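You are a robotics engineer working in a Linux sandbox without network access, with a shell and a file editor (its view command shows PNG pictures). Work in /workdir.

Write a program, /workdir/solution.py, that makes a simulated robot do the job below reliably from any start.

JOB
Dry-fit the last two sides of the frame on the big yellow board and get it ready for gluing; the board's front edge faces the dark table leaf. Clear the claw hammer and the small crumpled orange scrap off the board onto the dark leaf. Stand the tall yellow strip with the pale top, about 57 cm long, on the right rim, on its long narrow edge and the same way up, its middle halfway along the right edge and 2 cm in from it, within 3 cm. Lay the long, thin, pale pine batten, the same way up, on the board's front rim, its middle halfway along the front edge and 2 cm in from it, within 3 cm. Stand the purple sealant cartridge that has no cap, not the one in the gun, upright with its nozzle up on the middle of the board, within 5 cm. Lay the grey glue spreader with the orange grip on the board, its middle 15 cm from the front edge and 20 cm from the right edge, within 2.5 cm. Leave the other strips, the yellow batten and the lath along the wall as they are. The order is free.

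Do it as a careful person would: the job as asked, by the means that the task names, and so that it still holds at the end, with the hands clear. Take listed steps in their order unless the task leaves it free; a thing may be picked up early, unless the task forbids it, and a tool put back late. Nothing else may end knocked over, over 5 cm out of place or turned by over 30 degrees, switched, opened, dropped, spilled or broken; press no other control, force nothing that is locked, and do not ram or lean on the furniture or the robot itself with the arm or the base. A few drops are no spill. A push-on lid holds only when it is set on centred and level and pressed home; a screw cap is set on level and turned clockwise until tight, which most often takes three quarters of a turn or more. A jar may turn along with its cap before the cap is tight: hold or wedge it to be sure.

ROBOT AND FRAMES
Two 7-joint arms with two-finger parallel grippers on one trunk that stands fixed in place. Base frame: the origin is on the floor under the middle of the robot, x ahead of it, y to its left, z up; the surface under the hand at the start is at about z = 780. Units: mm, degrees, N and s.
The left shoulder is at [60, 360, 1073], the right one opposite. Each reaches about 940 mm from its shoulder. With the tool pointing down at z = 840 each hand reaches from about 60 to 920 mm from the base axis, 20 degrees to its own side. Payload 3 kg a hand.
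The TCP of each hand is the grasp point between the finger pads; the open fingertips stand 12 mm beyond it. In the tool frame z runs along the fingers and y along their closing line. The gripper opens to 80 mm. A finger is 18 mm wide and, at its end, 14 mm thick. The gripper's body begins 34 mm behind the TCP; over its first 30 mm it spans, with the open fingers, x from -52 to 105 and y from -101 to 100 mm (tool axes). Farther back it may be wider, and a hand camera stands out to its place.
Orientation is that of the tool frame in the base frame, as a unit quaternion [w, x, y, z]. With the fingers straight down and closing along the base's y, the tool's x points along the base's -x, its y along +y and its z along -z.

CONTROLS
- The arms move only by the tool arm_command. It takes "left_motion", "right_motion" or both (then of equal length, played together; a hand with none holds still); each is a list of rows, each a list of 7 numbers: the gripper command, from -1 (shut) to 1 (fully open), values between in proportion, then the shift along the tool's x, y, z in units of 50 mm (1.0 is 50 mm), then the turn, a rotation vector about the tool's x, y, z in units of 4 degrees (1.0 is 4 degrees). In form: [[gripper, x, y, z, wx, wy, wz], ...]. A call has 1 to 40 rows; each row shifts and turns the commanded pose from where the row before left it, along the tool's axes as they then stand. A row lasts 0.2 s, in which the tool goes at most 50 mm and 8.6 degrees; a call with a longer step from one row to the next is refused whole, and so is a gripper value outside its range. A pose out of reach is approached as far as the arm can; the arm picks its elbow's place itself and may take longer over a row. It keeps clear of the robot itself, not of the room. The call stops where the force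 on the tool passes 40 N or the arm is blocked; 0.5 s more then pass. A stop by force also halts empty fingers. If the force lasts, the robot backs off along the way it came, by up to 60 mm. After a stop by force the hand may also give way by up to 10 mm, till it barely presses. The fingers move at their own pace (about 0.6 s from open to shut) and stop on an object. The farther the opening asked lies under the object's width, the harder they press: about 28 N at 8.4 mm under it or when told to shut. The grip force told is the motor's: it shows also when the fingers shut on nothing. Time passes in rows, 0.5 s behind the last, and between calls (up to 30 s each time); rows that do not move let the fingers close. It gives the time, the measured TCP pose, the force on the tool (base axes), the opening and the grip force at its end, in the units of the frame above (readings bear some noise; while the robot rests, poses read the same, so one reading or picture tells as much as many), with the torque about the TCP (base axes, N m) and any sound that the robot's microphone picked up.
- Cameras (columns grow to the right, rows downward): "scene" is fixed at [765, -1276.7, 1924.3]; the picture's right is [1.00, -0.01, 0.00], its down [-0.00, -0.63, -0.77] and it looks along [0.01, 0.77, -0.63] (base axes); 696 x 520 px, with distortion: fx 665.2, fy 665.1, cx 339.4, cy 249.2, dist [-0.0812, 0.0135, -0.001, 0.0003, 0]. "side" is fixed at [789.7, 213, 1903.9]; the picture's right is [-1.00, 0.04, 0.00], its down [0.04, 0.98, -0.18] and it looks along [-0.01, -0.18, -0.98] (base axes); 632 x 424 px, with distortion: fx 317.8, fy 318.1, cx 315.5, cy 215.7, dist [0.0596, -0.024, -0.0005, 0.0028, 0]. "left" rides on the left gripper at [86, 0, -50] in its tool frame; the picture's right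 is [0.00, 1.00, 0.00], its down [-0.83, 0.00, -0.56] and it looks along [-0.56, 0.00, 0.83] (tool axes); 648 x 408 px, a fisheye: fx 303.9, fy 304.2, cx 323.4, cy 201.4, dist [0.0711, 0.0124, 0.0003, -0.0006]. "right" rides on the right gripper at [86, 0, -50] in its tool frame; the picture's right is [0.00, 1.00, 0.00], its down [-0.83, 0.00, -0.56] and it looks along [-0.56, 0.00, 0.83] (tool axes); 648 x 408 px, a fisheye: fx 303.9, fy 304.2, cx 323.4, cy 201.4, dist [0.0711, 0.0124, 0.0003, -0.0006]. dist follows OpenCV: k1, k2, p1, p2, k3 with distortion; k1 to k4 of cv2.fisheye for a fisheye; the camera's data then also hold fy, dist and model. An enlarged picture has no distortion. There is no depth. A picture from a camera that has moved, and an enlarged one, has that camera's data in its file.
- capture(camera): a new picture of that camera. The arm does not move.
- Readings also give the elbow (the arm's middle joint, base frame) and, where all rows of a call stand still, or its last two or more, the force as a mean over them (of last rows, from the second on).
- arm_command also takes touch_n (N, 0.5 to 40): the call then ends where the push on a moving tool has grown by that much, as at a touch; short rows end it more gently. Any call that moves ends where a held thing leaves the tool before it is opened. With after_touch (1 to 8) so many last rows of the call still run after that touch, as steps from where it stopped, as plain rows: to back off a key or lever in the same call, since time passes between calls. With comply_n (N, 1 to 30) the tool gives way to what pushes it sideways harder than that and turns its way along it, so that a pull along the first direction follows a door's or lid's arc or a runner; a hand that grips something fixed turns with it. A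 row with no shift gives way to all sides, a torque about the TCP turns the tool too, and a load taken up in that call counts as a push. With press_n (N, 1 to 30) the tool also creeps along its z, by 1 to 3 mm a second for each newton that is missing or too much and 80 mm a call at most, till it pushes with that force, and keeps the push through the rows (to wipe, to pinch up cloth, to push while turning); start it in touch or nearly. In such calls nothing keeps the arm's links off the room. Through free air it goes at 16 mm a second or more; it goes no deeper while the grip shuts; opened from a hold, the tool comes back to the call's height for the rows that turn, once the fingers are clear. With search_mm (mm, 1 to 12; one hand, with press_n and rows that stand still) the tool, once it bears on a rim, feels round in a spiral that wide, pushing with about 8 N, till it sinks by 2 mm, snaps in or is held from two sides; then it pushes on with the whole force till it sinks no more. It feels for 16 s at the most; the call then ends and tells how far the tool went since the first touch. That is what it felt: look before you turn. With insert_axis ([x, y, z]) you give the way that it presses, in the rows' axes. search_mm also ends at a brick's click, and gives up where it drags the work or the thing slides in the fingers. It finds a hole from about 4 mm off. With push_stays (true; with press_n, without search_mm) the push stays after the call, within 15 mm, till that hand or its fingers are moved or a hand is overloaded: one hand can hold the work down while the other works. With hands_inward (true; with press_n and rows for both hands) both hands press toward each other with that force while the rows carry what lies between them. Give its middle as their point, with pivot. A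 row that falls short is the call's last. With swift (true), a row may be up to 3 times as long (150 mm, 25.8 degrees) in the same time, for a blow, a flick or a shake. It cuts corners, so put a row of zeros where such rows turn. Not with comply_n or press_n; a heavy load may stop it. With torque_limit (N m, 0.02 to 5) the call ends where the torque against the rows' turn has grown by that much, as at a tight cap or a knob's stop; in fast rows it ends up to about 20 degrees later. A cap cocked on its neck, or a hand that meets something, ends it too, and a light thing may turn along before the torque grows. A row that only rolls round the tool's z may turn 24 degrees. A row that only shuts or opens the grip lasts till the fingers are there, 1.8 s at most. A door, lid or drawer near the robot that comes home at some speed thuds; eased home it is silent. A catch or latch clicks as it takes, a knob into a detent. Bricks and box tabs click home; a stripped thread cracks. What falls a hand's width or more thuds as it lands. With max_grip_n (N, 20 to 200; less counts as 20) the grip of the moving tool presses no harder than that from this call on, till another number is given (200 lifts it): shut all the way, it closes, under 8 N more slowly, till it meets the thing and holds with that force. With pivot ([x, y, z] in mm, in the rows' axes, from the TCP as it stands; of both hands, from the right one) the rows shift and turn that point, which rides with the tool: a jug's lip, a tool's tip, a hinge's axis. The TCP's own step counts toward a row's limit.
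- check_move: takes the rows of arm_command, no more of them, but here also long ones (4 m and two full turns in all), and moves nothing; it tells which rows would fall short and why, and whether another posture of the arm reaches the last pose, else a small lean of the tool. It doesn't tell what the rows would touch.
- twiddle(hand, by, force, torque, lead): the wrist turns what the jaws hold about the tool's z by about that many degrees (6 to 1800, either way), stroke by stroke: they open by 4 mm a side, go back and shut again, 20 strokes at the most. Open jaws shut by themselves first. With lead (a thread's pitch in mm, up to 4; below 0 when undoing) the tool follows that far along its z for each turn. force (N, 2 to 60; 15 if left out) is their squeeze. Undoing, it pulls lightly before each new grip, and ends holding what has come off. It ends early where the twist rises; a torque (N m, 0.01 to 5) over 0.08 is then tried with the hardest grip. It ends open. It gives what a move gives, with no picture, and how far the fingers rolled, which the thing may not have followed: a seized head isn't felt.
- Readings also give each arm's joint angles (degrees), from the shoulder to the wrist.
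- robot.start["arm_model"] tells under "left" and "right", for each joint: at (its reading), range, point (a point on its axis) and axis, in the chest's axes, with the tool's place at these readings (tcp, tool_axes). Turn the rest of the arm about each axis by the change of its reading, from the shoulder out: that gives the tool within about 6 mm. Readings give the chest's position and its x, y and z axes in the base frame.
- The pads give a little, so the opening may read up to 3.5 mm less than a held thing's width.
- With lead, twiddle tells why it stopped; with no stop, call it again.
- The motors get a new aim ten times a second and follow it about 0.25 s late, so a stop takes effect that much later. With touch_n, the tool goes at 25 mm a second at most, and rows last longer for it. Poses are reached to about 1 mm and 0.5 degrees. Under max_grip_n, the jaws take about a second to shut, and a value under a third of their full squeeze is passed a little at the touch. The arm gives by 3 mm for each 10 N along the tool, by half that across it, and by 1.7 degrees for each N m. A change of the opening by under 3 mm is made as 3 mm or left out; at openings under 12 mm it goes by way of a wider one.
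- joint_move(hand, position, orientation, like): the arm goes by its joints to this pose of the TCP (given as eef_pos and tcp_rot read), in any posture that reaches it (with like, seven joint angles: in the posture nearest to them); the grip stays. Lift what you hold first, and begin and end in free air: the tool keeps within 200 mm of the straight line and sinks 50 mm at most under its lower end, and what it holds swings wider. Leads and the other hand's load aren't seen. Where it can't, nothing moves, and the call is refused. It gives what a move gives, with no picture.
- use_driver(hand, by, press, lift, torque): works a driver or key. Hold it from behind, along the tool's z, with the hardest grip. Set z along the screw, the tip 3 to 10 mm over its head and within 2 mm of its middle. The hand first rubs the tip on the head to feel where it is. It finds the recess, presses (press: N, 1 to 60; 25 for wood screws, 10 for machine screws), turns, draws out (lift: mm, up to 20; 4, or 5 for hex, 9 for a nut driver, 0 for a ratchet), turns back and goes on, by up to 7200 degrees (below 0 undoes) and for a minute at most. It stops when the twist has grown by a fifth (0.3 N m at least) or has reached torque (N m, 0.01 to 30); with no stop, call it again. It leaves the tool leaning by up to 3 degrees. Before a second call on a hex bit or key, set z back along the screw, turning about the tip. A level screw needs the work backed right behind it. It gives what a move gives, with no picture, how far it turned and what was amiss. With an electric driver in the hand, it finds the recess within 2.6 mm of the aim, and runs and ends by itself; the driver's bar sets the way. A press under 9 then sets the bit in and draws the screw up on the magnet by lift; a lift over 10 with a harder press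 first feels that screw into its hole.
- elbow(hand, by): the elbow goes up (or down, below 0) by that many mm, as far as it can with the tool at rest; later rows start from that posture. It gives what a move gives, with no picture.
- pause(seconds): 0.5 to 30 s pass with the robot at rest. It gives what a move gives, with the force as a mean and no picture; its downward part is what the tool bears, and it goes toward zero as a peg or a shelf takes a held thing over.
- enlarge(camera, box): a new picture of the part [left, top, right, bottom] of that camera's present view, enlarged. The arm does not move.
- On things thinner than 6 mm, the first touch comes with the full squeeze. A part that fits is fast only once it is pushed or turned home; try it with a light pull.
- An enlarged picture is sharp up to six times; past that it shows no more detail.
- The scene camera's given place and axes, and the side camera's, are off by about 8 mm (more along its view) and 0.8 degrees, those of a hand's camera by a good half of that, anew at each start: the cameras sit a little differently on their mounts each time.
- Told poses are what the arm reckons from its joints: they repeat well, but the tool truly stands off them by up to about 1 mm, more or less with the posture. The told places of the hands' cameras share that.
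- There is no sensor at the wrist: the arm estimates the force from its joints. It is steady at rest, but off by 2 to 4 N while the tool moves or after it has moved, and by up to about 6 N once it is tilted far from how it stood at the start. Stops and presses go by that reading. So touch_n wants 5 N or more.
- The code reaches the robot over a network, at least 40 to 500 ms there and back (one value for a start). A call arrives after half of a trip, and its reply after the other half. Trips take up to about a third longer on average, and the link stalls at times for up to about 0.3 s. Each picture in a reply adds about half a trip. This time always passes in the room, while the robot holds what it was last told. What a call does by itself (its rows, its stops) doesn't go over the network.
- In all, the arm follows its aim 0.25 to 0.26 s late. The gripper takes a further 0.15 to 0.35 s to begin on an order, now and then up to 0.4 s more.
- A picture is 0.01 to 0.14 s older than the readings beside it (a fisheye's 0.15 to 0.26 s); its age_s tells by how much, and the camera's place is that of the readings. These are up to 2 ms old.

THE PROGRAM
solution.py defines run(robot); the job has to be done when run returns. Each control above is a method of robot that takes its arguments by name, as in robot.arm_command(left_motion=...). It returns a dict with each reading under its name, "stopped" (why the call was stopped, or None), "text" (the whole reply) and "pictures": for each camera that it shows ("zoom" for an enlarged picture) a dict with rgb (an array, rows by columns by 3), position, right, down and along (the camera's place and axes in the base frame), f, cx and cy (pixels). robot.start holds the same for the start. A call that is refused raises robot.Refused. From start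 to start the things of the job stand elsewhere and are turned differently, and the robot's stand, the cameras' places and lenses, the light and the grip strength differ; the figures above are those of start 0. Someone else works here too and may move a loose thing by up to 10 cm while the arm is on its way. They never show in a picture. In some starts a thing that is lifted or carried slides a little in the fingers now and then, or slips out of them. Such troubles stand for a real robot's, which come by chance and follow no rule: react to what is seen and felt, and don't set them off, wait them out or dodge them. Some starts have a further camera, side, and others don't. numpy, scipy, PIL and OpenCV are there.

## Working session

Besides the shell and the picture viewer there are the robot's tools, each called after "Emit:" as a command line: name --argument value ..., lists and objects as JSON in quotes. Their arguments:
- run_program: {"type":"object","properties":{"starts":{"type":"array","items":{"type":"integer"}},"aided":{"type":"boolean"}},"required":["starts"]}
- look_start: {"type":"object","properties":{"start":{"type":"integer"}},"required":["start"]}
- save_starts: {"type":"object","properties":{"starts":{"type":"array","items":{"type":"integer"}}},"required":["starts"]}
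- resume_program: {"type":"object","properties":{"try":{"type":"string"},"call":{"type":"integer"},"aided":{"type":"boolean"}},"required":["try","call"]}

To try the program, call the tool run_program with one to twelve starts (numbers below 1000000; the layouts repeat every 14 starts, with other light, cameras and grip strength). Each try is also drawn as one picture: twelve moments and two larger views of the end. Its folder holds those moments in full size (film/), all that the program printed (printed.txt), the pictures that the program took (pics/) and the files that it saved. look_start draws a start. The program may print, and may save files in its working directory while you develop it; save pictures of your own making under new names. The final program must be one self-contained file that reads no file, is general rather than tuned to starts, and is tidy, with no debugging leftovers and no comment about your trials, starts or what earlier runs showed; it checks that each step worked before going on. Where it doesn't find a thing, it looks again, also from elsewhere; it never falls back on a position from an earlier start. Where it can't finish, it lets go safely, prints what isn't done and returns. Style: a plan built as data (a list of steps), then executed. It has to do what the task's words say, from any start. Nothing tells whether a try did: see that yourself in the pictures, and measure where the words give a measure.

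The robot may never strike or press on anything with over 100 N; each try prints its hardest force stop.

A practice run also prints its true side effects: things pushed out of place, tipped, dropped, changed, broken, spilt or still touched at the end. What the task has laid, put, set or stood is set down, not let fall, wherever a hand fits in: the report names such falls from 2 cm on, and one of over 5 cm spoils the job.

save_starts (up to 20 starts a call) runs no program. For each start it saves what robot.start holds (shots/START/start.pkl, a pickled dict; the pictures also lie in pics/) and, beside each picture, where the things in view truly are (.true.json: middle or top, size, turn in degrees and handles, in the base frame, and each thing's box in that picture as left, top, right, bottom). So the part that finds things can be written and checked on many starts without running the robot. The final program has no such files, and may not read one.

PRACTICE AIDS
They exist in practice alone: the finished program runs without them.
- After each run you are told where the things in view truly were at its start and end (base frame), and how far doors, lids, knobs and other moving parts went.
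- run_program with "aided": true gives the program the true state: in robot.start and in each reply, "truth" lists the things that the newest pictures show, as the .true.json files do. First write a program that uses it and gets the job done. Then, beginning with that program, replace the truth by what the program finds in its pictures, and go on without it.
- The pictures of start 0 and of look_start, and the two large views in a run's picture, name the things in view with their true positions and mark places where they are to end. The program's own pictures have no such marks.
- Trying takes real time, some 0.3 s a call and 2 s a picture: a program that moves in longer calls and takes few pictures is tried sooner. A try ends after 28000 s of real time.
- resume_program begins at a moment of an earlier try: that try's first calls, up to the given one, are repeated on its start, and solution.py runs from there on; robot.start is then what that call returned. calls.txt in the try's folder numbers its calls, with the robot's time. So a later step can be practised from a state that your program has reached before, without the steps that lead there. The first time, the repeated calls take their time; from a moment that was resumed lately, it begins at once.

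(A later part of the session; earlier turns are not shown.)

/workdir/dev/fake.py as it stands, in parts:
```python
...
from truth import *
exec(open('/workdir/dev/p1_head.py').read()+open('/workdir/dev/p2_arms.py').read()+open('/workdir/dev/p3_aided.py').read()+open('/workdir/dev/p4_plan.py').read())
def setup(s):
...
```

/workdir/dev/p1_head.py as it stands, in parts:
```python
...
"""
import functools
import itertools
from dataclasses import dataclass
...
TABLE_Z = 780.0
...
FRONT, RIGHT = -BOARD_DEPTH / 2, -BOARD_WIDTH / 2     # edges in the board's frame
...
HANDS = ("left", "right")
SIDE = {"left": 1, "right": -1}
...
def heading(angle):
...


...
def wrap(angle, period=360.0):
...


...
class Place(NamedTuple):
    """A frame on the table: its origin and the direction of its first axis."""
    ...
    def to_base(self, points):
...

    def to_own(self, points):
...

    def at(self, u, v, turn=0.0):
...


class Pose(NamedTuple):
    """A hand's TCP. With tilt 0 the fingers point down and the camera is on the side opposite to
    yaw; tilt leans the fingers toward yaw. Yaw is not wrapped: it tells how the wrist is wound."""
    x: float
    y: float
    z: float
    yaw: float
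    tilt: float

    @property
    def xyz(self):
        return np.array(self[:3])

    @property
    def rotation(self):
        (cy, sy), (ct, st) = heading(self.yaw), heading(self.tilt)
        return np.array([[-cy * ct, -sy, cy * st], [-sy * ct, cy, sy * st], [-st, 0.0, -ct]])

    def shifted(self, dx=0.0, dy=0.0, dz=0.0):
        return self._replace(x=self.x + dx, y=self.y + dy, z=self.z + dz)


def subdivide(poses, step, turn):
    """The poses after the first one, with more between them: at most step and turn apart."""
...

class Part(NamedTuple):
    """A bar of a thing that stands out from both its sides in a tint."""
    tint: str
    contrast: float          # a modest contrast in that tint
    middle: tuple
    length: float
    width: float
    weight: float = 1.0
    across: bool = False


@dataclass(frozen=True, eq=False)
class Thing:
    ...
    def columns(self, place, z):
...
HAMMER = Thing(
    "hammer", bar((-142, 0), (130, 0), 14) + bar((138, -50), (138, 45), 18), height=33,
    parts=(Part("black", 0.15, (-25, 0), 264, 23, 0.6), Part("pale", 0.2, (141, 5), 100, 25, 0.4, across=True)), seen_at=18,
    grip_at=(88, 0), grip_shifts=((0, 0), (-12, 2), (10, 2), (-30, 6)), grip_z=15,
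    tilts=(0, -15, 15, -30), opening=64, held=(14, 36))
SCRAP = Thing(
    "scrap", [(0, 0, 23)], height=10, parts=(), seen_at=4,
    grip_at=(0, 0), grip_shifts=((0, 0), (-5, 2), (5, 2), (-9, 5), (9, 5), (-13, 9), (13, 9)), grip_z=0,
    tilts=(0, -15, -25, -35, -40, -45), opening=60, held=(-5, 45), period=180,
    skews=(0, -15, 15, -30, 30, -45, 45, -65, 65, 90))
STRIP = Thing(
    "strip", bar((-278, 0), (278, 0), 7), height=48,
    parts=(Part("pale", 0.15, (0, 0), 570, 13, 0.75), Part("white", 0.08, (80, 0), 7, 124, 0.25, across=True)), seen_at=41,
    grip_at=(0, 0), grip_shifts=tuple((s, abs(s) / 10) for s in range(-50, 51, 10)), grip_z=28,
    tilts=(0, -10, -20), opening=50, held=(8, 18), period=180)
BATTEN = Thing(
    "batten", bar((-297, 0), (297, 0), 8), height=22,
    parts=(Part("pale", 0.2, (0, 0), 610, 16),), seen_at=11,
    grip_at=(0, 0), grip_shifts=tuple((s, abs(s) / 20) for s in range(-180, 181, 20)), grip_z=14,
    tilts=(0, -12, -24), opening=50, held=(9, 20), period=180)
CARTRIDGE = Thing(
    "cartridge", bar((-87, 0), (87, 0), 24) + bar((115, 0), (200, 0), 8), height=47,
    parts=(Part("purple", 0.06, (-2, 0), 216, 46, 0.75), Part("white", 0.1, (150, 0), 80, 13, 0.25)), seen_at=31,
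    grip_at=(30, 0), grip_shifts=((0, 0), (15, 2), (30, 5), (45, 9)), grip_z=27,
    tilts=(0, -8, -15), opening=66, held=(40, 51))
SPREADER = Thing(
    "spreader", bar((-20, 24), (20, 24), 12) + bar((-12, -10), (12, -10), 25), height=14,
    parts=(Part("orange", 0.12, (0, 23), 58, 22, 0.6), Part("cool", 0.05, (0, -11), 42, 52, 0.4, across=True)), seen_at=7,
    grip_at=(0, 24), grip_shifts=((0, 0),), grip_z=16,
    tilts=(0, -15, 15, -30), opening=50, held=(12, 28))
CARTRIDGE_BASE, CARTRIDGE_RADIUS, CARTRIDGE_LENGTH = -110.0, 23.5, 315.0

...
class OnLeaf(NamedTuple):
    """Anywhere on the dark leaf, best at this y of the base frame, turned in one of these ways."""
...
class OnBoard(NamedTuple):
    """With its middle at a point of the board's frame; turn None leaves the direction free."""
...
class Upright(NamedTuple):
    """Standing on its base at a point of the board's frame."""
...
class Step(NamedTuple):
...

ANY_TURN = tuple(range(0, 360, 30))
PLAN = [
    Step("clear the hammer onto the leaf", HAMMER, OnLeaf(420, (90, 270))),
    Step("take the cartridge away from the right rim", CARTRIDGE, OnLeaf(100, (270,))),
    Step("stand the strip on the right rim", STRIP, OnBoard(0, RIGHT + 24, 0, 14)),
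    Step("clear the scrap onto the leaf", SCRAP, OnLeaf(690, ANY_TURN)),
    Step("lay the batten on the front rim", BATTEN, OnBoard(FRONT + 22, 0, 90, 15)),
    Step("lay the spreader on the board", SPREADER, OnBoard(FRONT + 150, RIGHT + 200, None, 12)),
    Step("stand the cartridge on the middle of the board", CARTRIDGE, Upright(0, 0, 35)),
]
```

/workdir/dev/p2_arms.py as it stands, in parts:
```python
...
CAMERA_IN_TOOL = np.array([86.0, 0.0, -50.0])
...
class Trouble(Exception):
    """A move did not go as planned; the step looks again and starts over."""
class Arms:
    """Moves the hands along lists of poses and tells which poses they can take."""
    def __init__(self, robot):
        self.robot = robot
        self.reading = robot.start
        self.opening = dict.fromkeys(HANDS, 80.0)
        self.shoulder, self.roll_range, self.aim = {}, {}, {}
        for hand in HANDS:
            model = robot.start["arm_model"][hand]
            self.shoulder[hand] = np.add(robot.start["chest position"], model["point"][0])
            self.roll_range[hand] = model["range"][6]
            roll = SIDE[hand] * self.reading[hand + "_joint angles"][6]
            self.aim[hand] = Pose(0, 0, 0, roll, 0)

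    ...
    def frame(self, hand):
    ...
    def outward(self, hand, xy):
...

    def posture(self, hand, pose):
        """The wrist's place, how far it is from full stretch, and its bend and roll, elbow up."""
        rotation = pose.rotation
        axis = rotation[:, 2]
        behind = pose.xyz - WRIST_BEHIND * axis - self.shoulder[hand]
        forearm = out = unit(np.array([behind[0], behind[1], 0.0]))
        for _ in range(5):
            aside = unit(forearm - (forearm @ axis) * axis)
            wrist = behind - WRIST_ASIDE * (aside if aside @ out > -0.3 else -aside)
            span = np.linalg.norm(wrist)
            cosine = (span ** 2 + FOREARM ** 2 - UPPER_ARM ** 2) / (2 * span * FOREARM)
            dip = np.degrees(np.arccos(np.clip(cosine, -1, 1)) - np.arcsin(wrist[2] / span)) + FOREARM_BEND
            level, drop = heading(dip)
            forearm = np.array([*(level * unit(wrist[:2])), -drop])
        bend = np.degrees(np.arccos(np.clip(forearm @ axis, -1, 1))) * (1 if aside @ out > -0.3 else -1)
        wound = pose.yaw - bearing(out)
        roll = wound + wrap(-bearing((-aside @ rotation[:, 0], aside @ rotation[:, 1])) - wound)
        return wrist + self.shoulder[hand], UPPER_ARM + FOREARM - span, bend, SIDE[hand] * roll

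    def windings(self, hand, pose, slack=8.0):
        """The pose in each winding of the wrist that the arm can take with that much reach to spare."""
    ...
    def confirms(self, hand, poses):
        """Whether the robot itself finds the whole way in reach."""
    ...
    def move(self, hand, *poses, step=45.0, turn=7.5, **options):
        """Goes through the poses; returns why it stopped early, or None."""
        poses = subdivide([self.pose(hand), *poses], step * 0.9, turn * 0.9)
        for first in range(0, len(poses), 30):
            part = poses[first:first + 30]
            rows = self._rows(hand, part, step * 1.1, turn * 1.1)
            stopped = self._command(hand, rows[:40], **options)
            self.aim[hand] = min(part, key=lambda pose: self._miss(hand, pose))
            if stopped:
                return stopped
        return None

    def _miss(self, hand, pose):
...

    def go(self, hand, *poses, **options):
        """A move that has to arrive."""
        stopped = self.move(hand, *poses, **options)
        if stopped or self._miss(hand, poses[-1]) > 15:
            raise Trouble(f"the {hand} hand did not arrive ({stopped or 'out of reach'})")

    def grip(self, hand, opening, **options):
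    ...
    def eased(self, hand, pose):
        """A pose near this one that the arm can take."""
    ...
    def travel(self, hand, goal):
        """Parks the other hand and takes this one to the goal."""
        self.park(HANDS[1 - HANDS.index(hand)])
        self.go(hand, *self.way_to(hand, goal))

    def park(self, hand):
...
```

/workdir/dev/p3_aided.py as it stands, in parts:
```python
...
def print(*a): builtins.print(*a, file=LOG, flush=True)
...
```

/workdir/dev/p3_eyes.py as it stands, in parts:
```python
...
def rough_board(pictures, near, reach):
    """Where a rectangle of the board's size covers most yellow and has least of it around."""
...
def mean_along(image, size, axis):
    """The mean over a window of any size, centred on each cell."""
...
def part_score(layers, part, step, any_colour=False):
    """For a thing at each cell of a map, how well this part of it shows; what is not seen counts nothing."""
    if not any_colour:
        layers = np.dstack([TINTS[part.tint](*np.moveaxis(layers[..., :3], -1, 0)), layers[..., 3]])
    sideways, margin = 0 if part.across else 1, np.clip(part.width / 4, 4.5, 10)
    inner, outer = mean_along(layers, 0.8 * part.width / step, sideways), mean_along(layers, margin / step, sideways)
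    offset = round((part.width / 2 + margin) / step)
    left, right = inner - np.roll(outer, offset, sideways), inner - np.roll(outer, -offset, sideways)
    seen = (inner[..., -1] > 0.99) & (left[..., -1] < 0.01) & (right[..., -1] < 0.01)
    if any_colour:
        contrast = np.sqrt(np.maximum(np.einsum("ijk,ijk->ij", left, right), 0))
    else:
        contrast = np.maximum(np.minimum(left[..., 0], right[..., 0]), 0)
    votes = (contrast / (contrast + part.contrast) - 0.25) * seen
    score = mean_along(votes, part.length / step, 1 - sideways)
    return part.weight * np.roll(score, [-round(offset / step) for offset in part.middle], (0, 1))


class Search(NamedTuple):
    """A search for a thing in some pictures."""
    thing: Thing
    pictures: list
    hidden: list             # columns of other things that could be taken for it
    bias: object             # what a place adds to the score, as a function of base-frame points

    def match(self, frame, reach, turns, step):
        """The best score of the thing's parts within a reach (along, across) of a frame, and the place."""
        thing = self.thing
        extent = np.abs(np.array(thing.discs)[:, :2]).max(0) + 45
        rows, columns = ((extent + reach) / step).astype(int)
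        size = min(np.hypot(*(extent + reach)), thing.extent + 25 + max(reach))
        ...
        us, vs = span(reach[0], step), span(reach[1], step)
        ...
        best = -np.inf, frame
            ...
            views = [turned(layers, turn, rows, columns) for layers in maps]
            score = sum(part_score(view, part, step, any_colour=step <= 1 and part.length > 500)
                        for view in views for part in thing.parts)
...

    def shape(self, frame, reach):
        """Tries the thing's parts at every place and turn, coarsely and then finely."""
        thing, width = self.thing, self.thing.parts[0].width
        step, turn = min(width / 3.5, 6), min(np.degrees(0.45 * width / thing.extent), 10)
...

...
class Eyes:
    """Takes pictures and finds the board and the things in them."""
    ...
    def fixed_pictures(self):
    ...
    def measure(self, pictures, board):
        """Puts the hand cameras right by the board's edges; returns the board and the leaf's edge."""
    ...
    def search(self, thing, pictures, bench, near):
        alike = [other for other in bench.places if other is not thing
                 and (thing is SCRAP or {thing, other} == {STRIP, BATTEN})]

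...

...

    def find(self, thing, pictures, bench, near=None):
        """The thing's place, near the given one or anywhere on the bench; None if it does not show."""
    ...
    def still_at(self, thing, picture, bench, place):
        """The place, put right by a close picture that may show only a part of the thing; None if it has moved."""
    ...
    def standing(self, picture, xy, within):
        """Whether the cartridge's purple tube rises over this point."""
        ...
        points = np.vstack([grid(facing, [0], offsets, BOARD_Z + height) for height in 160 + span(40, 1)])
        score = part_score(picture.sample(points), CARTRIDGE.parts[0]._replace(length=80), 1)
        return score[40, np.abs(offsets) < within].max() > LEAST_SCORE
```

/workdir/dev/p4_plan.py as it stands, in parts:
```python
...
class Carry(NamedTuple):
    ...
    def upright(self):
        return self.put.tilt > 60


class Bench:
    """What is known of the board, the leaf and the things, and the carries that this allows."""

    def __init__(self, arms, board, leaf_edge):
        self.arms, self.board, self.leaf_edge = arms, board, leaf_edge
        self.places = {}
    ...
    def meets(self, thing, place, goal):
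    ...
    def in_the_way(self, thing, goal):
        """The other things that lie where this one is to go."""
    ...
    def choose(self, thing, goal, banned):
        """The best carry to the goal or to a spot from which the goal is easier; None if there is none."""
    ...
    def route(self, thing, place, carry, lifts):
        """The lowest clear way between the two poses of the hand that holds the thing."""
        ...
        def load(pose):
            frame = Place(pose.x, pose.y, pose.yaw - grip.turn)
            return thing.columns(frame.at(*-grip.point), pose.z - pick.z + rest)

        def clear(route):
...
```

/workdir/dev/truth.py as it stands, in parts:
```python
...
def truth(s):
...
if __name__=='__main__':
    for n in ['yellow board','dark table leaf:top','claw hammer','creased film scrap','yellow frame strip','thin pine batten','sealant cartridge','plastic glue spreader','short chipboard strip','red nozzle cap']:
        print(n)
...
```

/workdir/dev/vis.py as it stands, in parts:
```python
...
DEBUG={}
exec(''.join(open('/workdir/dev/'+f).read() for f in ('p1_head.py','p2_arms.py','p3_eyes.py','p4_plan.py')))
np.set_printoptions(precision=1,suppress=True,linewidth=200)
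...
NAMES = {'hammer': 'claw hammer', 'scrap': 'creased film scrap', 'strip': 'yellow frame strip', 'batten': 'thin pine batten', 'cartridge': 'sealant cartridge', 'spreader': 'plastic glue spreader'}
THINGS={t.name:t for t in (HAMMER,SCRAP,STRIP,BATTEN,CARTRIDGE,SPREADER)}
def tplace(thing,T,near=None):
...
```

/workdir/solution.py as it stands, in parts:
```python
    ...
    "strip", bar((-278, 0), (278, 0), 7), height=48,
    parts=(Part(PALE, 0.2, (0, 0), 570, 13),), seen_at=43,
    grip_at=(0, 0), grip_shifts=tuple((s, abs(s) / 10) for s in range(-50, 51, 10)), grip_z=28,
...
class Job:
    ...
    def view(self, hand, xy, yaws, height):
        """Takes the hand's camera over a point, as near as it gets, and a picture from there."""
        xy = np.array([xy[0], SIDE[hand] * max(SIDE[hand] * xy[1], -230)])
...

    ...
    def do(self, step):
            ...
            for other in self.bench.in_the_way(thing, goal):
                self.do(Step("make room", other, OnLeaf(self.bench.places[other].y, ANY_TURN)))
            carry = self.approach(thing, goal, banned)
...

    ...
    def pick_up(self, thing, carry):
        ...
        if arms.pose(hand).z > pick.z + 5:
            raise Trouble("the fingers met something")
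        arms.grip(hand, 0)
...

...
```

```bash
cd /workdir/dev && python - <<'E'
from truth import *
T=truth(0)
for n in ('yellow frame strip','thin pine batten','plastic glue spreader','sealant cartridge','claw hammer'): print({k:v for k,v in T[n].items() if k in('name','centre','size','yaw','tilt','top_z','own_size')})
s=open('p1_head.py').read()
a=s.index('class Part('); b=s.index('@dataclass')
s=s[:a]+'''class Part(NamedTuple):
    """A rectangle of a thing that stands out in a tint from both its sides, along one axis or both."""
    tint: str
    contrast: float          # a modest contrast in that tint
    middle: tuple
    size: tuple
    weight: float = 1.0
    axes: tuple = (1,)


'''+s[b:]
s=s.replace('(-25, 0), 264, 23, 0.6)','(-25, 0), (264, 23), 0.6)').replace('(141, 5), 100, 25, 0.4, across=True)','(141, 5), (25, 100), 0.4, (0,))')
s=s.replace('(0, 0), 570, 13, 0.75)','(0, 0), (570, 13), 0.75)').replace('(80, 0), 7, 124, 0.25, across=True)','(80, 0), (124, 10), 0.25, (0, 1))')
s=s.replace('(0, 0), 610, 16)','(0, 0), (610, 16))').replace('(-2, 0), 216, 46, 0.75)','(-2, 0), (216, 46), 0.75)').replace('(150, 0), 80, 13, 0.25)','(150, 0), (80, 13), 0.25)')
s=s.replace('(0, 23), 58, 22, 0.6)','(0, 23), (58, 22), 0.6)').replace('(0, -11), 42, 52, 0.4, across=True)','(0, -11), (52, 42), 0.4, (0,))')
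s=s.replace('seen_at=41','seen_at=44')
open('p1_head.py','w').write(s)
s=open('p3_eyes.py').read()
a=s.index('    sideways, margin = 0 if'); b=s.index('class Search')
s=s[:a]+'''    scores = []
    for axis in part.axes:
        width, length = part.size[axis], part.size[1 - axis]
        margin = np.clip(width / 4, 4.5, 10)
        inner, outer = mean_along(layers, 0.8 * width / step, axis), mean_along(layers, margin / step, axis)
        offset = round((width / 2 + margin) / step)
        left, right = inner - np.roll(outer, offset, axis), inner - np.roll(outer, -offset, axis)
        seen = (inner[..., -1] > 0.99) & (left[..., -1] < 0.01) & (right[..., -1] < 0.01)
        if any_colour:
            contrast = np.sqrt(np.maximum(np.einsum("ijk,ijk->ij", left, right), 0))
        else:
            contrast = np.maximum(np.minimum(left[..., 0], right[..., 0]), 0)
        scores.append(mean_along((contrast / (contrast + part.contrast) - 0.25) * seen, length / step, 1 - axis))
    return part.weight * np.roll(np.min(scores, 0), [-round(offset / step) for offset in part.middle], (0, 1))


'''+s[b:]
s=s.replace('part.length > 500','part.size[0] > 500').replace('self.thing.parts[0].width','self.thing.parts[0].size[1]').replace('_replace(length=80)','_replace(size=(80, 2 * CARTRIDGE_RADIUS))')
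open('p3_eyes.py','w').write(s)
E
time OMP_NUM_THREADS=1 OPENBLAS_NUM_THREADS=1 python t3.py 011 010_start0 010_start3 strip cartridge spreader batten
```

```text
{'name': 'yellow frame strip', 'centre': [849.0, 208.0, 810.0], 'size': [570.0, 13.0, 40.0], 'yaw': 176.0, 'tilt': 1}
{'name': 'thin pine batten', 'centre': [859.0, -53.0, 797.0], 'size': [610.0, 15.0, 14.0], 'yaw': -157.0, 'tilt': 1}
{'name': 'plastic glue spreader', 'centre': [463.0, -221.0, 787.0], 'size': [69.0, 70.0, 14.0], 'yaw': -95.0, 'tilt': 0}
{'name': 'sealant cartridge', 'centre': [805.0, -273.0, 803.0], 'size': [47.0, 47.0, 315.0], 'yaw': -94.0, 'tilt': 90}
{'name': 'claw hammer', 'centre': [733.0, 67.0, 798.0], 'size': [310.0, 124.0, 28.0], 'yaw': -129.0, 'tilt': 1}
leaf ['-314', '-314', '-314 [1, 0, 0, 0, 0, 0]', '-314 [1, 0, 0, 0, 0, 0]', '-314 [1, 0, 0, 0, 0, 0]', '-314 [1, 0, 0, 0, 0, 0]', '-314 [1, 0, 0, 0, 0, 0]']
strip
   10_0 0.96 (-8 -1 -0.0) 12s | H0.32 (3 4 -1.5) | 0.36 (-3 3 -0.1) | H0.20 (2 1 0.5) | 0.34 (-1 0 -0.3)
   10_3 1.01 (-4 0 -0.1) 12s | H0.33 (3 4 -1.5) | 0.35 (-3 3 -0.1) | H0.18 (3 1 0.0) | 0.37 (0 0 -0.1)
   11_11 0.91 (2 0 0.2) 12s | H0.29 (3 0 -1.0) | 0.37 (-3 -1 -0.1)
   11_15 0.95 (0 0 -0.2) 13s | H0.25 (3 2 -1.5) | 0.38 (-1 2 -0.5) | H0.33 (3 2 -1.0) | 0.37 (0 0 -0.1)
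   11_22 0.97 (2 -1 0.3) 14s | H0.38 (3 3 -1.5) | 0.36 (-3 0 0.5) | H0.22 (2 0 1.0) | 0.39 (2 -1 0.1)
   11_5 1.05 (-3 -1 0.3) 13s | H0.36 (3 3 -2.0) | 0.39 (-5 0 0.1) | H0.20 (3 -2 0.0) | 0.38 (1 0 -0.1)
   11_7 0.91 (-3 0 0.0) 12s | H[[-35.0, 11.0]]0.21 NONE | 0.38 (0 1 -0.1) | H0.30 (3 3 -1.0) | 0.37 (0 0 -0.1)
batten
   10_0 0.88 (4 5 -1.6) | H[[-82.0, 1.0]]0.38 (3 -1 -0.5) | 0.60 (3 -1 -0.6)
   10_3 1.04 (10 6 -1.7) | H[[-82.0, 1.0]]0.31 (3 -1 -1.0) | 0.60 (2 -1 0.3)
   11_11 0.92 (4 2 -0.3) | H0.33 (3 0 -0.5) | 0.60 (3 0 -0.2)
   11_15 0.75 (9 8 -1.8) | H[[79.0, 8.0]]0.29 (3 -2 -0.5) | 0.60 (5 0 -0.2)
   11_22 0.87 (15 4 -1.3) | H[[-82.0, 1.0]]0.32 (3 -2 -0.5) | 0.60 (2 0 0.1)
   11_5 0.94 (7 1 -0.6) | H[[-82.0, 1.0]]0.38 (3 -1 0.0) | 0.60 (3 -1 0.1)
   11_7 0.75 (4 6 -1.5) | H[[-82.0, 1.0]]0.27 (3 3 -0.5) | 0.60 (5 0 -0.2)
cartridge
   10_0 0.61 (-3 -3 -0.4) | H0.35 (3 -1 -0.5) | 0.42 (-2 -1 0.2) | H[[19.0, 19.0]]0.32 (2 -2 1.0) | 0.47 (-2 0 0.2) | H0.48 (2 1 0.5)
   10_3 0.63 (-2 -4 -0.3) | H0.33 (3 -1 0.0) | 0.43 (-3 -1 -0.7) | H0.32 (2 -2 1.0) | 0.49 (-3 -3 1.2) | H0.47 (2 2 1.0)
   11_11 0.60 (-2 -2 -1.2) | H0.36 (3 -3 -2.0) | 0.42 (-1 -2 0.2) | H0.36 (3 -3 1.0) | 0.39 (-1 -1 1.2) | H0.47 (2 -3 1.0)
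   11_15 0.56 (-1 3 -2.5) | H0.34 (3 -2 0.0) | 0.43 (-2 0 -0.7) | H0.31 (3 -2 0.0) | 0.52 (0 -2 0.2) | H0.48 (3 1 0.0)
   11_22 0.67 (-4 0 -2.0) | H0.33 (3 -2 0.0) | 0.43 (-2 -1 -0.7) | H0.31 (2 -2 1.0) | 0.53 (-2 -1 0.2) | H0.46 (2 -2 1.0)
   11_5 0.66 (-3 -5 1.6) | H0.33 (2 -2 0.0) | 0.42 (-3 0 -0.7) | H0.30 (3 -1 0.0) | 0.50 (-1 -1 1.2) | H0.48 (2 0 1.0)
   11_7 0.64 (-5 0 -1.3) | H0.31 (3 -1 0.0) | 0.41 (-3 -1 -0.7) | H0.30 (3 0 0.0) | 0.48 (-1 0 0.2) | H0.50 (3 4 0.0)
spreader
   10_0 1.46 (-3 3 -0.2) | H0.59 (0 2 -2.3) | 0.49 (0 2 0.0)
   10_3 1.09 (-156 167 -39.5) @[-146. -244.] | H0.58 (0 0 1.0) | 0.42 (0 0 0.0)
   11_11 1.43 (2 3 0.6) | H0.58 (4 0 2.7) | 0.50 (0 0 0.0)
   11_15 1.31 (-4 2 -0.5) | H0.51 (-2 2 -4.0) | 0.56 (0 2 0.0) | H0.58 (0 3 -4.0) | 0.49 (2 2 -1.7)
   11_22 1.30 (1 0 -1.6) | H0.60 (2 1 2.7) | 0.51 (0 4 0.0)
   11_5 1.35 (1 0 -0.1) | H0.59 (0 0 1.0) | 0.50 (-1 4 0.0)
   11_7 1.06 (5 3 1.2) | H0.60 (3 -2 2.7) | 0.51 (0 0 0.0)
real	2m7.228s
user	3m41.006s
sys	0m3.758s
```

```bash
cd /workdir/dev && python - <<'E'
s=open('p1_head.py').read()
s=s.replace('seen_at=44','seen_at=43').replace('(610, 16)),), seen_at=11','(610, 15)),), seen_at=16')
a=s.index('ANY_TURN = tuple')
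s=s[:a]+'''ANY_TURN = tuple(range(0, 360, 30))
LAYING = [
    Step("clear the hammer onto the leaf", HAMMER, OnLeaf(420, (90, 270))),
    Step("take the cartridge away from the right rim", CARTRIDGE, OnLeaf(100, (270,))),
    Step("stand the strip on the right rim", STRIP, OnBoard(0, RIGHT + 24, 0, 14)),
    Step("clear the scrap onto the leaf", SCRAP, OnLeaf(690, ANY_TURN)),
    Step("lay the batten on the front rim", BATTEN, OnBoard(FRONT + 22, 0, 90, 15)),
    Step("lay the spreader on the board", SPREADER, OnBoard(FRONT + 150, RIGHT + 200, None, 12)),
]
# The standing cartridge bars the way, so all else is looked over and put right before it goes up.
PLAN = [*LAYING, *(step for step in LAYING if step.thing is not CARTRIDGE),
        Step("stand the cartridge on the middle of the board", CARTRIDGE, Upright(0, 0, 35))]
'''
open('p1_head.py','w').write(s)
s=open('p3_eyes.py').read()
s=s.replace("(thing is SCRAP or {thing, other}","(thing.extent < 100 or {thing, other}")
open('p3_eyes.py','w').write(s)
E
cat > p5_job.py <<'E'


# ---------------------------------------------------------------- doing the job

OVERVIEWS = [   # hand, point of the board's frame, turn of the hand, height of the camera
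    [("left", (-320, -200), 0, 360), ("left", (0, 80), 180, 470),
     ("right", (-320, -380), 0, 360), ("right", (0, -300), 180, 470)],
    [("right", (-400, -680), 0, 400), ("right", (-120, -380), 180, 400),
     ("left", (-120, -100), 180, 400), ("left", (-380, 380), 0, 400)],
]


class Job:
    """Carries out the steps, each as a loop of looking and carrying."""
    TRIES = 12

    def __init__(self, robot):
        self.arms = Arms(robot)
        self.eyes = Eyes(robot, self.arms)
        self.bench = None

    def view(self, hand, xy, yaws, height):
        """Takes the hand's camera over a point, as near as it gets, and a picture from there."""
        arms = self.arms
        xy = np.array([xy[0], SIDE[hand] * max(SIDE[hand] * xy[1], -230)])
        out, now = heading(arms.outward(hand, xy)), arms.pose(hand).yaw
        for back, yaw in itertools.product((0, 40, 80, 130, 190, 260, -40, -80, -130), yaws):
            pose = Pose(*(xy - back * out), TABLE_Z + height, yaw, -30)
            poses = arms.windings(hand, pose.shifted(*(-pose.rotation @ CAMERA_IN_TOOL)), 15)
            if poses:
                with contextlib.suppress(Trouble):      # a picture from short of that pose serves too
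                    arms.travel(hand, min(poses, key=lambda pose: abs(pose.yaw - now)))
                break
        return self.eyes.picture(hand)

    def overview(self, board, views):
        return [self.view(hand, board.to_base(point), [board.yaw + turn], height) for hand, point, turn, height in views]

    def survey(self):
        """Finds the board, the leaf and the things."""
        ahead = Place(750, 0, 0)
        guess = rough_board(self.eyes.fixed_pictures(), ahead, 500) or ahead
        for _ in range(4):
            pictures = self.overview(guess, OVERVIEWS[0])
            board = rough_board(pictures, guess, 250)
            if board and np.linalg.norm(board.xy - guess.xy) < 60:
                break
            guess = board or rough_board(self.eyes.fixed_pictures(), ahead, 500) or ahead
        if not board:
            raise Trouble("the board was not found")
        self.bench = Bench(self.arms, *self.eyes.measure(pictures, board))
        for thing in THINGS:
            place = self.eyes.find(thing, pictures, self.bench)
            if place:
                self.bench.places[thing] = place
        for thing in THINGS:
            if thing not in self.bench.places:
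                self.locate(thing)

    def look(self, thing, hand, near):
        """The thing's place as a hand sees it from above, with the whole of it in view."""
        now = self.arms.pose(hand).yaw
        yaws = [near.yaw + turn for turn in ((90, 270) if thing.extent > 100 else ANY_TURN)]
        picture = self.view(hand, near.xy, sorted(yaws, key=lambda yaw: abs(wrap(yaw - now))), 260 + thing.extent / 2.5)
        return self.eyes.find(thing, [picture], self.bench, near)

    def locate(self, thing):
        """Finds the thing anew: around its last place, by either hand, and then all over the bench."""
        bench = self.bench
        last, place = bench.places.pop(thing, None), None
        for hand in self.arms.nearest_first(last.xy) if last else ():
            place = place or self.look(thing, hand, last)
        for views in OVERVIEWS:
            place = place or self.eyes.find(thing, self.overview(bench.board, views), bench)
        if place and not (last and np.linalg.norm(place.xy - last.xy) < 50):
            place = self.look(thing, self.arms.nearest_first(place.xy)[0], place) or place
        if place:
            bench.places[thing] = place
        return place

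    def do(self, step):
        """Brings the step's thing to its goal; returns whether it was seen there."""
        thing, goal, bench = step.thing, step.goal, self.bench
        doubted, banned = None, set()
        for _ in range(self.TRIES):
            place = self.locate(thing)
            if not place or bench.meets(thing, place, goal):
                return bool(place)
            if not all(self.do(Step("make room", other, OnLeaf(bench.places[other].y, ANY_TURN)))
                       for other in bench.in_the_way(thing, goal)):
                return False
            carry = self.plan(thing, goal, banned)
            if not carry:
                return False
            try:
                close = self.hover(thing, carry)
                if not close and not (doubted and np.linalg.norm(doubted.xy - place.xy) < 10):
                    doubted = place
                    continue
                doubted = None
                self.carry_out(thing, carry.aimed(close or place, place))
                if carry.upright and self.eyes.standing(self.eyes.picture(carry.hand), carry.target.xy, goal.within):
                    return True
            except Trouble as trouble:
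                print(f"Trying again to {step.text}: {trouble}.")
                self.let_go(carry.hand)
        return False

    def plan(self, thing, goal, banned):
        """The best carry that the robot itself finds in reach; the hand is left above its pick."""
        arms = self.arms
        for _ in range(8):
            carry = self.bench.choose(thing, goal, banned)
            if not carry:
                break
            with contextlib.suppress(Trouble):
                arms.travel(carry.hand, arms.eased(carry.hand, carry.pick.shifted(dz=100)))
                if arms.confirms(carry.hand, [carry.pick, *carry.route, carry.put, *carry.away]):
                    banned.clear()
                    return carry
            banned.add(carry.manner)
        return None

    def hover(self, thing, carry):
        return self.eyes.still_at(thing, self.eyes.picture(carry.hand), self.bench, self.bench.places[thing])

    def holds(self, hand, thing):
        return self.arms.opening[hand] == 0 and thing.held[0] < self.arms.width(hand) < thing.held[1]

    def carry_out(self, thing, carry):
        """Picks the thing up and sets it down at its target, or back where it was if the way is barred."""
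        arms, hand = self.arms, carry.hand
        self.pick_up(thing, hand, carry.pick)
        try:
            for poses, step in ((carry.route[:1], 8), (carry.route[1:], 20)):
                arms.go(hand, *poses, step=step, turn=4)
                if not self.holds(hand, thing):
                    raise Trouble(f"the {thing.name} slipped")
            self.set_down(thing, hand, carry.put, 50 if carry.upright else 14)
        except Trouble:
            if self.holds(hand, thing):
                way = subdivide([carry.pick, *carry.route], 20, 4)
                arms.move(hand, *way[arms.nearest(hand, way)::-1], step=20, turn=4)
                self.set_down(thing, hand, carry.pick, 14)
            else:
                self.bench.places[thing] = carry.grip.place(arms.pose(hand))
            raise
        self.bench.places[thing] = carry.target
        if carry.upright:
            arms.grip(hand, 80)
        arms.go(hand, *carry.away, step=25)

    def pick_up(self, thing, hand, pick):
        arms = self.arms
        arms.opening[hand] = thing.opening
        arms.go(hand, pick.shifted(dz=min(thing.height + 5, 35)), step=15)
        arms.move(hand, pick, touch_n=8)
        if arms.pose(hand).z > pick.z + 5:
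            raise Trouble("the fingers met something")
        arms.grip(hand, 0)
        if not self.holds(hand, thing):
            raise Trouble(f"the fingers missed the {thing.name}")

    def set_down(self, thing, hand, pose, beyond):
        """Lowers the thing till it bears, at most that far beyond the pose, and eases the fingers off it."""
        arms = self.arms
        for _ in range(4):
            before = arms.pose(hand).z
            arms.move(hand, pose.shifted(dz=0 if thing is SCRAP else -beyond), touch_n=7)
            if not pose.z + 4 < arms.pose(hand).z < before - 2:
                break
        if arms.pose(hand).z > pose.z + beyond:
            raise Trouble(f"something is under the {thing.name}")
        held = arms.width(hand)
        arms.grip(hand, held + 7)
        arms.grip(hand, held + 24)

    def let_go(self, hand):
        """Lowers whatever the hand still holds till it bears, opens the hand and lifts it clear."""
        arms = self.arms
        with contextlib.suppress(Trouble):
            if arms.opening[hand] == 0 and arms.width(hand) > 5:
                arms.move(hand, arms.pose(hand)._replace(z=TABLE_Z), touch_n=7)
            arms.grip(hand, max(arms.opening[hand], arms.width(hand) + 24))
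            arms.move(hand, arms.pose(hand).shifted(dz=70), step=20)


def run(robot):
    job, done = Job(robot), {}
    try:
        job.survey()
        for step in PLAN:
            done[step.text] = job.do(step)
    except Trouble as trouble:
        print(f"Stopped: {trouble}.")
    for hand in HANDS:
        with contextlib.suppress(Trouble):
            job.arms.park(hand)
    for text in dict.fromkeys(step.text for step in PLAN):
        print(f"{'Done' if done.get(text) else 'NOT DONE'}: {text}.")
E
python - <<'E'
s=open('/workdir/dev/p1_head.py').read()
s=s.replace("import functools\n","import contextlib\n")
s=s.replace("CARTRIDGE_BASE, CARTRIDGE_RADIUS, CARTRIDGE_LENGTH = -110.0, 23.5, 315.0","CARTRIDGE_BASE, CARTRIDGE_RADIUS = -110.0, 23.5\nTHINGS = (STRIP, BATTEN, HAMMER, CARTRIDGE, SPREADER, SCRAP)     # each is looked for knowing those before it")
open('/workdir/dev/p1_head.py','w').write(s)
s=open('/workdir/dev/p2_arms.py').read()
s=s.replace('''    def posture(self''','''    def nearest_first(self, xy):
        """The hands, first the one that is best placed to look at a point."""
        return sorted(HANDS, key=lambda hand: np.linalg.norm(xy - self.shoulder[hand][:2]) - 120 * (hand == self.busy))

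    def posture(self''')
s=s.replace("        self.opening = dict.fromkeys(HANDS, 80.0)\n","        self.opening, self.busy = dict.fromkeys(HANDS, 80.0), None\n")
s=s.replace("self.aim[hand] = min(part, key=lambda pose: self._miss(hand, pose))","self.aim[hand] = part[self.nearest(hand, part)]")
s=s.replace('''    def go(self''','''    def nearest(self, hand, poses):
        """The index of the pose that the hand is nearest to."""
        return int(np.argmin([self._miss(hand, pose) for pose in poses]))

    def go(self''')
s=s.replace('''        """Parks the other hand and takes this one to the goal."""
        self.park(HANDS[1 - HANDS.index(hand)])
''','''        """Parks the other hand and takes this one, wide open, to the goal."""
        self.park(HANDS[1 - HANDS.index(hand)])
        self.opening[hand], self.busy = 80.0, hand
''')
open('/workdir/dev/p2_arms.py','w').write(s)
s=open('/workdir/dev/p4_plan.py').read()
s=s.replace('''    tilt: float


class Carry''','''    tilt: float

    def place(self, pose):
        """Where a thing is that a hand at this pose holds so."""
        return Place(pose.x, pose.y, pose.yaw - self.turn).at(*-self.point)


class Carry''')
s=s.replace('''        return self.put.tilt > 60
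''','''        return self.put.tilt > 60

    def aimed(self, place, planned):
        """The same carry, begun on a thing that lies a little off the place it was planned for."""
        shift = place.to_base(self.grip.point) - planned.to_base(self.grip.point)
        pick, lifted = (pose.shifted(*shift) for pose in (self.pick, self.route[0]))
        return self._replace(pick=pick, route=[lifted, *self.route[1:]])
''')
s=s.replace('''            frame = Place(pose.x, pose.y, pose.yaw - grip.turn)
            return thing.columns(frame.at(*-grip.point), pose.z - pick.z + rest)''','''            return thing.columns(grip.place(pose), pose.z - pick.z + rest)''')
open('/workdir/dev/p4_plan.py','w').write(s)
s=open('/workdir/dev/p5_job.py').read()
s=s.replace("            try:\n                close = self.hover(thing, carry)\n","            try:\n                close = self.eyes.still_at(thing, self.eyes.picture(carry.hand), bench, place)\n")
a=s.index("    def hover("); b=s.index("    def holds(")
s=s[:a]+s[b:]
s=s.replace("self.carry_out(thing, carry.aimed(close or place, place))","self.carry_out(thing, carry.aimed(close, place) if close else carry)")
open('/workdir/dev/p5_job.py','w').write(s)
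s=open('/workdir/dev/p4_plan.py').read()
s=s.replace('''        shift = place.to_base(self.grip.point) - planned.to_base(self.grip.point)
''','''        shift = place.xy - planned.xy + self.grip.point @ planned.axes @ (heading(wrap(place.yaw - planned.yaw, 180) + 90)[::-1] * 0)
''') if False else s
s=s.replace('''        shift = place.to_base(self.grip.point) - planned.to_base(self.grip.point)
''','''        place = place._replace(yaw=planned.yaw + wrap(place.yaw - planned.yaw, 180))
        shift = place.to_base(self.grip.point) - planned.to_base(self.grip.point)
''')
open('/workdir/dev/p4_plan.py','w').write(s)
s=open('/workdir/dev/vis.py').read()
s=s.replace("THINGS={t.name:t for t in (HAMMER,SCRAP,STRIP,BATTEN,CARTRIDGE,SPREADER)}","THINGS={t.name:t for t in THINGS}")
open('/workdir/dev/vis.py','w').write(s)
E
cat > p6_debug.py <<'E'


import pickle, builtins, time
LOG = open('log.txt', 'w'); PICS = []; CALLS = []; CUR = {}
def log(*a): builtins.print(*a, file=LOG, flush=True)
def print(*a): log('!!', *a); builtins.print(*a) if not a[0].startswith('Done') else None
def rr(p): return None if p is None else [round(float(v), 1) if i == 2 and len(p) == 3 else int(round(v)) for i, v in enumerate(p)]
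def own(b, p): return None if p is None else rr([*b.board.to_own(p.xy), wrap(p.yaw - b.board.yaw)])
def hook(cls, name):
    def deco(g):
        f = getattr(cls, name); setattr(cls, name, lambda self, *a, **k: g(f, self, *a, **k))
    return deco
@hook(Picture, '__init__')
def _(f, self, shot, cam):
    f(self, shot, cam); self.index = len(PICS); PICS.append(dict(shot, camera=cam, index=len(PICS)))
for nm in ('shape', 'creases', 'match'):
    def mk(nm):
        @hook(Search, nm)
        def _(f, self, *a):
            r = f(self, *a); CUR[nm] = r; return r
    mk(nm)
@hook(Eyes, 'measure')
def _(f, self, P, b):
    r = f(self, P, b); CUR['calib'] = r, self.corrections
    log('board', rr(b), rr(r[0]), r[1], {k: np.round(v, 1).tolist() for k, v in self.corrections.items()}); return r
@hook(Eyes, 'find')
def _(f, self, thing, P, bench, near=None):
    r = f(self, thing, P, bench, near); sc = CUR['shape' if thing.parts else 'creases'][0]
    CALLS.append((thing.name, [p.index for p in P], {k.name: tuple(v) for k, v in bench.places.items()}, near and tuple(near), r and tuple(r)))
    off = '' if not (r and near) else 'off %s' % rr([*near.to_own(r.xy), wrap(r.yaw - near.yaw, thing.period)])
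    log('  find', thing.name, [p.index for p in P], P[0].camera[0], '%.2f' % sc, own(bench, r), off); return r
@hook(Eyes, 'still_at')
def _(f, self, thing, P, bench, place):
    r = f(self, thing, P, bench, place)
    if thing.extent >= 100:
        sc, q = CUR['match']; log('  still', thing.name, P.index, '%.2f' % sc, rr([*place.to_own(q.xy), wrap(q.yaw - place.yaw)]), '' if r else 'MOVED')
    elif not r: log('  MOVED')
    return r
@hook(Eyes, 'standing')
def _(f, self, P, *a):
    r = f(self, P, *a); log('  standing', P.index, r); return r
@hook(Arms, '_command')
def _(f, self, hand, rows, **k):
    w0 = self.width(hand); r = f(self, hand, rows, **k); R = self.reading
    extra = [l for l in R['text'].split('\n') if 'sound' in l.lower() or 'heard' in l.lower()]
    touch = r and 'as much as was asked' in r
    if (r and not touch) or extra or (self.opening[hand] == 0 and w0 < 49 and abs(self.width(hand) - w0) > 1.5 and any(any(x[1:]) for x in rows)):
        log('    t=%.0f' % R['time_s'], hand, rr(self.pose(hand)), 'w', w0, self.width(hand), R[hand + '_contact_force'], (r or '')[:160], extra)
    return r
@hook(Arms, 'confirms')
def _(f, self, *a):
    r = f(self, *a)
    if not r: log('  UNCONFIRMED')
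    return r
@hook(Job, 'do')
def _(f, self, step):
    log(step.text, self.arms.reading['time_s']); return f(self, step)
@hook(Job, 'carry_out')
def _(f, self, thing, c):
    log('  carry', round(c.cost, 1), c.hand, rr(c.pick), len(c.route), round(c.route[0].z - c.pick.z), rr(c.put)); return f(self, thing, c)
@hook(Job, 'pick_up')
def _(f, self, thing, hand, pick):
    try: return f(self, thing, hand, pick)
    finally: log('    picked dz %.1f w' % (self.arms.pose(hand).z - pick.z), self.arms.width(hand), self.arms.reading[hand + '_grip_force'])
@hook(Job, 'set_down')
def _(f, self, thing, hand, pose, beyond):
    w = self.arms.width(hand)
    try: return f(self, thing, hand, pose, beyond)
    finally: log('    put dz %.1f w' % (self.arms.pose(hand).z - pose.z), w)
_run = run
def run(robot):
    try: _run(robot)
    finally: pickle.dump((PICS, CALLS, CUR.get('calib')), open('seen.pkl', 'wb'))
E
cat > mk.sh <<'E'
cd /workdir; cat dev/p1_head.py dev/p2_arms.py dev/p3_eyes.py dev/p4_plan.py dev/p5_job.py > solution.py
[ "$1" = debug ] && cat dev/p6_debug.py >> solution.py
python -m pyflakes solution.py 2>/dev/null | head; python -c "import ast;ast.parse(open('/workdir/solution.py').read())"; wc -l solution.py
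E
sh mk.sh debug
```

```text
1259 solution.py
```

Emit:
run_program --starts '[100,101]'

```text
start 100: the program crashed; ended at 600 s after 239 calls; force stops 0; side effects: none; picture: runs/012_start100/film.png
truly, at the start (base frame, mm): claw hammer middle [733.0, 167.0, 798.0], turned -129.0 degrees; dark table leaf top [379.0, 300.0, 780.0], turned -90.0 degrees; creased film scrap middle [895.0, 260.0, 789.0], its own corners [[875.0, 273.0, 784.0], [889.0, 237.0, 784.0], [915.0, 247.0, 784.0], [902.0, 283.0, 784.0]], 82% lying open; yellow frame strip middle [849.0, 308.0, 810.0], turned 176.0 degrees; right rim strip on the yellow board top [822.0, -118.0, 784.0], turned -90.0 degrees; thin pine batten middle [859.0, 47.0, 797.0], turned -157.0 degrees; front rim on the yellow board top [583.0, 260.0, 784.0], turned -90.0 degrees; sealant cartridge middle [805.0, -173.0, 803.0], turned -94.0 degrees; yellow board top [823.0, 260.0, 784.0], turned -90.0 degrees; plastic glue spreader middle [477.0, -219.0, 787.0], turned -90.0 degrees; red nozzle cap middle [566.0, -324.0, 808.0], turned -180.0 degrees; washer middle [825.0, -285.0, 827.0], turned -90.0 degrees; washer middle [849.0, -255.0, 827.0], turned -90.0 degrees; nut middle [835.0, -330.0, 830.0], turned -70.0 degrees; desk stand drawer middle [850.0, -302.0, 798.0], slid to 0.0 (shut 0.0, open 100.0); loaded sealant cartridge middle [567.0, -476.0, 808.0], turned -180.0 degrees
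truly, at the end (base frame, mm): claw hammer middle [380.0, 421.0, 794.0], turned -91.0 degrees; dark table leaf top [379.0, 300.0, 780.0], turned -90.0 degrees; creased film scrap middle [385.0, 690.0, 786.0], its own corners [[381.0, 676.0, 780.0], [390.0, 677.0, 781.0], [387.0, 705.0, 780.0], [382.0, 703.0, 780.0]], 17% lying open; yellow frame strip middle [822.0, -117.0, 804.0], turned 180.0 degrees; right rim strip on the yellow board top [822.0, -118.0, 784.0], turned -90.0 degrees; thin pine batten middle [585.0, 261.0, 791.0], turned -90.0 degrees; front rim on the yellow board top [583.0, 260.0, 784.0], turned -90.0 degrees; sealant cartridge middle [824.0, 258.0, 941.0], turned 52.0 degrees; yellow board top [823.0, 260.0, 784.0], turned -90.0 degrees; plastic glue spreader middle [708.0, 57.0, 791.0], turned -150.0 degrees; gun trigger middle [501.0, -650.0, 800.0], turned to -0.0 degrees (shut 0.0, open 26.0); caulking gun middle [517.0, -568.0, 802.0], turned 90.0 degrees; gun push rod middle [567.0, -700.0, 809.0], slid to 0.0 (shut -40.0, open 150.0); gun release tab middle [582.0, -708.0, 811.0], turned to -0.0 degrees (shut 0.0, open 18.0); loaded sealant cartridge middle [567.0, -476.0, 808.0], turned -180.0 degrees; short chipboard strip middle [653.0, 673.0, 808.0], turned 180.0 degrees
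truly, parts that move: desk stand drawer slides from 0 (shut) to 100 (open) mm: 0 at the start, 0 to 0 on the way, 0 at the end; gun trigger turns from 0 (shut) to 26 (open) degrees: -0 at the start, -0 to -0 on the way, -0 at the end; gun push rod slides from -40 (shut) to 150 (open) mm: 0 at the start, 0 to 0 on the way, 0 at the end; gun release tab turns from 0 (shut) to 18 (open) degrees: -0 at the start, -0 to -0 on the way, -0 at the end; left clip handle turns from 0 (shut) to 142 (open) degrees: 0 at the start, 0 to 0 on the way, 0 at the end; right clip handle turns from 0 (shut) to 142 (open) degrees: 0 at the start, 0 to 0 on the way, 0 at the end; first started nail slides from 0 (shut) to 21 (open) mm: 0 at the start, 0 to 0 on the way, 0 at the end
Trying again to lay the batten on the front rim: the left hand did not arrive (stopped in row 7 (left hand): the held thing left the tool; the commanded pose is now the measured one).
Trying again to lay the batten on the front rim: the left hand did not arrive (stopped in row 6 (left hand): the held thing left the tool; the commanded pose is now the measured one).
Traceback (most recent call last):
  File "solution.py", line 1259, in run
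    finally: pickle.dump((PICS, CALLS, CUR.get('calib')), open('seen.pkl', 'wb'))
             ~~~~~~~~~~~^^^^^^^^^^^^^^^^^^^^^^^^^^^^^^^^^^^^^^^^^^^^^^^^^^^^^^^^^
_pickle.PicklingError: Can't pickle <class '<run_path>.Place'>: import of module '<run_path>' failed

start 101: the program crashed; ended at 442 s after 196 calls; force stops 0; side effects: none; picture: runs/012_start101/film.png
truly, at the start (base frame, mm): claw hammer middle [683.0, 117.0, 798.0], turned -129.0 degrees; dark table leaf top [328.0, 250.0, 780.0], turned -90.0 degrees; creased film scrap middle [845.0, 210.0, 789.0], its own corners [[825.0, 223.0, 784.0], [838.0, 187.0, 784.0], [865.0, 197.0, 784.0], [852.0, 233.0, 784.0]], 82% lying open; yellow frame strip middle [799.0, 258.0, 810.0], turned 176.0 degrees; right rim strip on the yellow board top [772.0, -168.0, 784.0], turned -90.0 degrees; thin pine batten middle [809.0, -3.0, 797.0], turned -157.0 degrees; front rim on the yellow board top [533.0, 211.0, 784.0], turned -90.0 degrees; sealant cartridge middle [755.0, -223.0, 803.0], turned -94.0 degrees; yellow board top [772.0, 211.0, 784.0], turned -90.0 degrees; plastic glue spreader middle [410.0, -108.0, 787.0], turned -114.0 degrees; washer middle [799.0, -305.0, 827.0], turned -90.0 degrees; washer middle [775.0, -335.0, 827.0], turned -90.0 degrees; nut middle [785.0, -380.0, 830.0], turned -70.0 degrees; left clip handle middle [881.0, -364.0, 872.0], turned to 0.0 degrees (shut 0.0, open 142.0); desk stand drawer middle [800.0, -352.0, 798.0], slid to 0.0 (shut 0.0, open 100.0); red nozzle cap middle [516.0, -374.0, 808.0], turned -180.0 degrees
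truly, at the end (base frame, mm): claw hammer middle [327.0, 423.0, 794.0], turned -91.0 degrees; dark table leaf top [328.0, 250.0, 780.0], turned -90.0 degrees; creased film scrap middle [337.0, 690.0, 786.0], its own corners [[341.0, 675.0, 780.0], [346.0, 680.0, 780.0], [332.0, 704.0, 780.0], [328.0, 699.0, 780.0]], 18% lying open; yellow frame strip middle [771.0, -167.0, 804.0], turned 180.0 degrees; right rim strip on the yellow board top [773.0, -168.0, 784.0], turned -90.0 degrees; thin pine batten middle [536.0, 210.0, 791.0], turned -90.0 degrees; front rim on the yellow board top [533.0, 211.0, 784.0], turned -90.0 degrees; sealant cartridge middle [777.0, 209.0, 942.0], turned 48.0 degrees; yellow board top [773.0, 211.0, 784.0], turned -90.0 degrees; plastic glue spreader middle [662.0, 9.0, 791.0], turned -120.0 degrees; gun trigger middle [451.0, -700.0, 800.0], turned to -0.0 degrees (shut 0.0, open 26.0); caulking gun middle [467.0, -618.0, 802.0], turned 90.0 degrees; loaded sealant cartridge middle [517.0, -525.0, 808.0], turned -180.0 degrees; gun push rod middle [517.0, -750.0, 809.0], slid to 0.0 (shut -40.0, open 150.0); gun release tab middle [532.0, -757.0, 811.0], turned to -0.0 degrees (shut 0.0, open 18.0); short chipboard strip middle [603.0, 623.0, 808.0], turned 180.0 degrees
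truly, parts that move: left clip handle turns from 0 (shut) to 142 (open) degrees: 0 at the start, 0 to 0 on the way, 0 at the end; desk stand drawer slides from 0 (shut) to 100 (open) mm: 0 at the start, 0 to 0 on the way, 0 at the end; gun trigger turns from 0 (shut) to 26 (open) degrees: -0 at the start, -0 to -0 on the way, -0 at the end; gun push rod slides from -40 (shut) to 150 (open) mm: 0 at the start, 0 to 0 on the way, 0 at the end; gun release tab turns from 0 (shut) to 18 (open) degrees: -0 at the start, -0 to -0 on the way, -0 at the end; right clip handle turns from 0 (shut) to 142 (open) degrees: 0 at the start, 0 to 0 on the way, 0 at the end
Trying again to lay the batten on the front rim: the right hand did not arrive (stopped in row 8 (right hand): the held thing left the tool; the commanded pose is now the measured one).
Traceback (most recent call last):
  File "solution.py", line 1259, in run
    finally: pickle.dump((PICS, CALLS, CUR.get('calib')), open('seen.pkl', 'wb'))
             ~~~~~~~~~~~^^^^^^^^^^^^^^^^^^^^^^^^^^^^^^^^^^^^^^^^^^^^^^^^^^^^^^^^^
_pickle.PicklingError: Can't pickle <class '<run_path>.Place'>: import of module '<run_path>' failed
```

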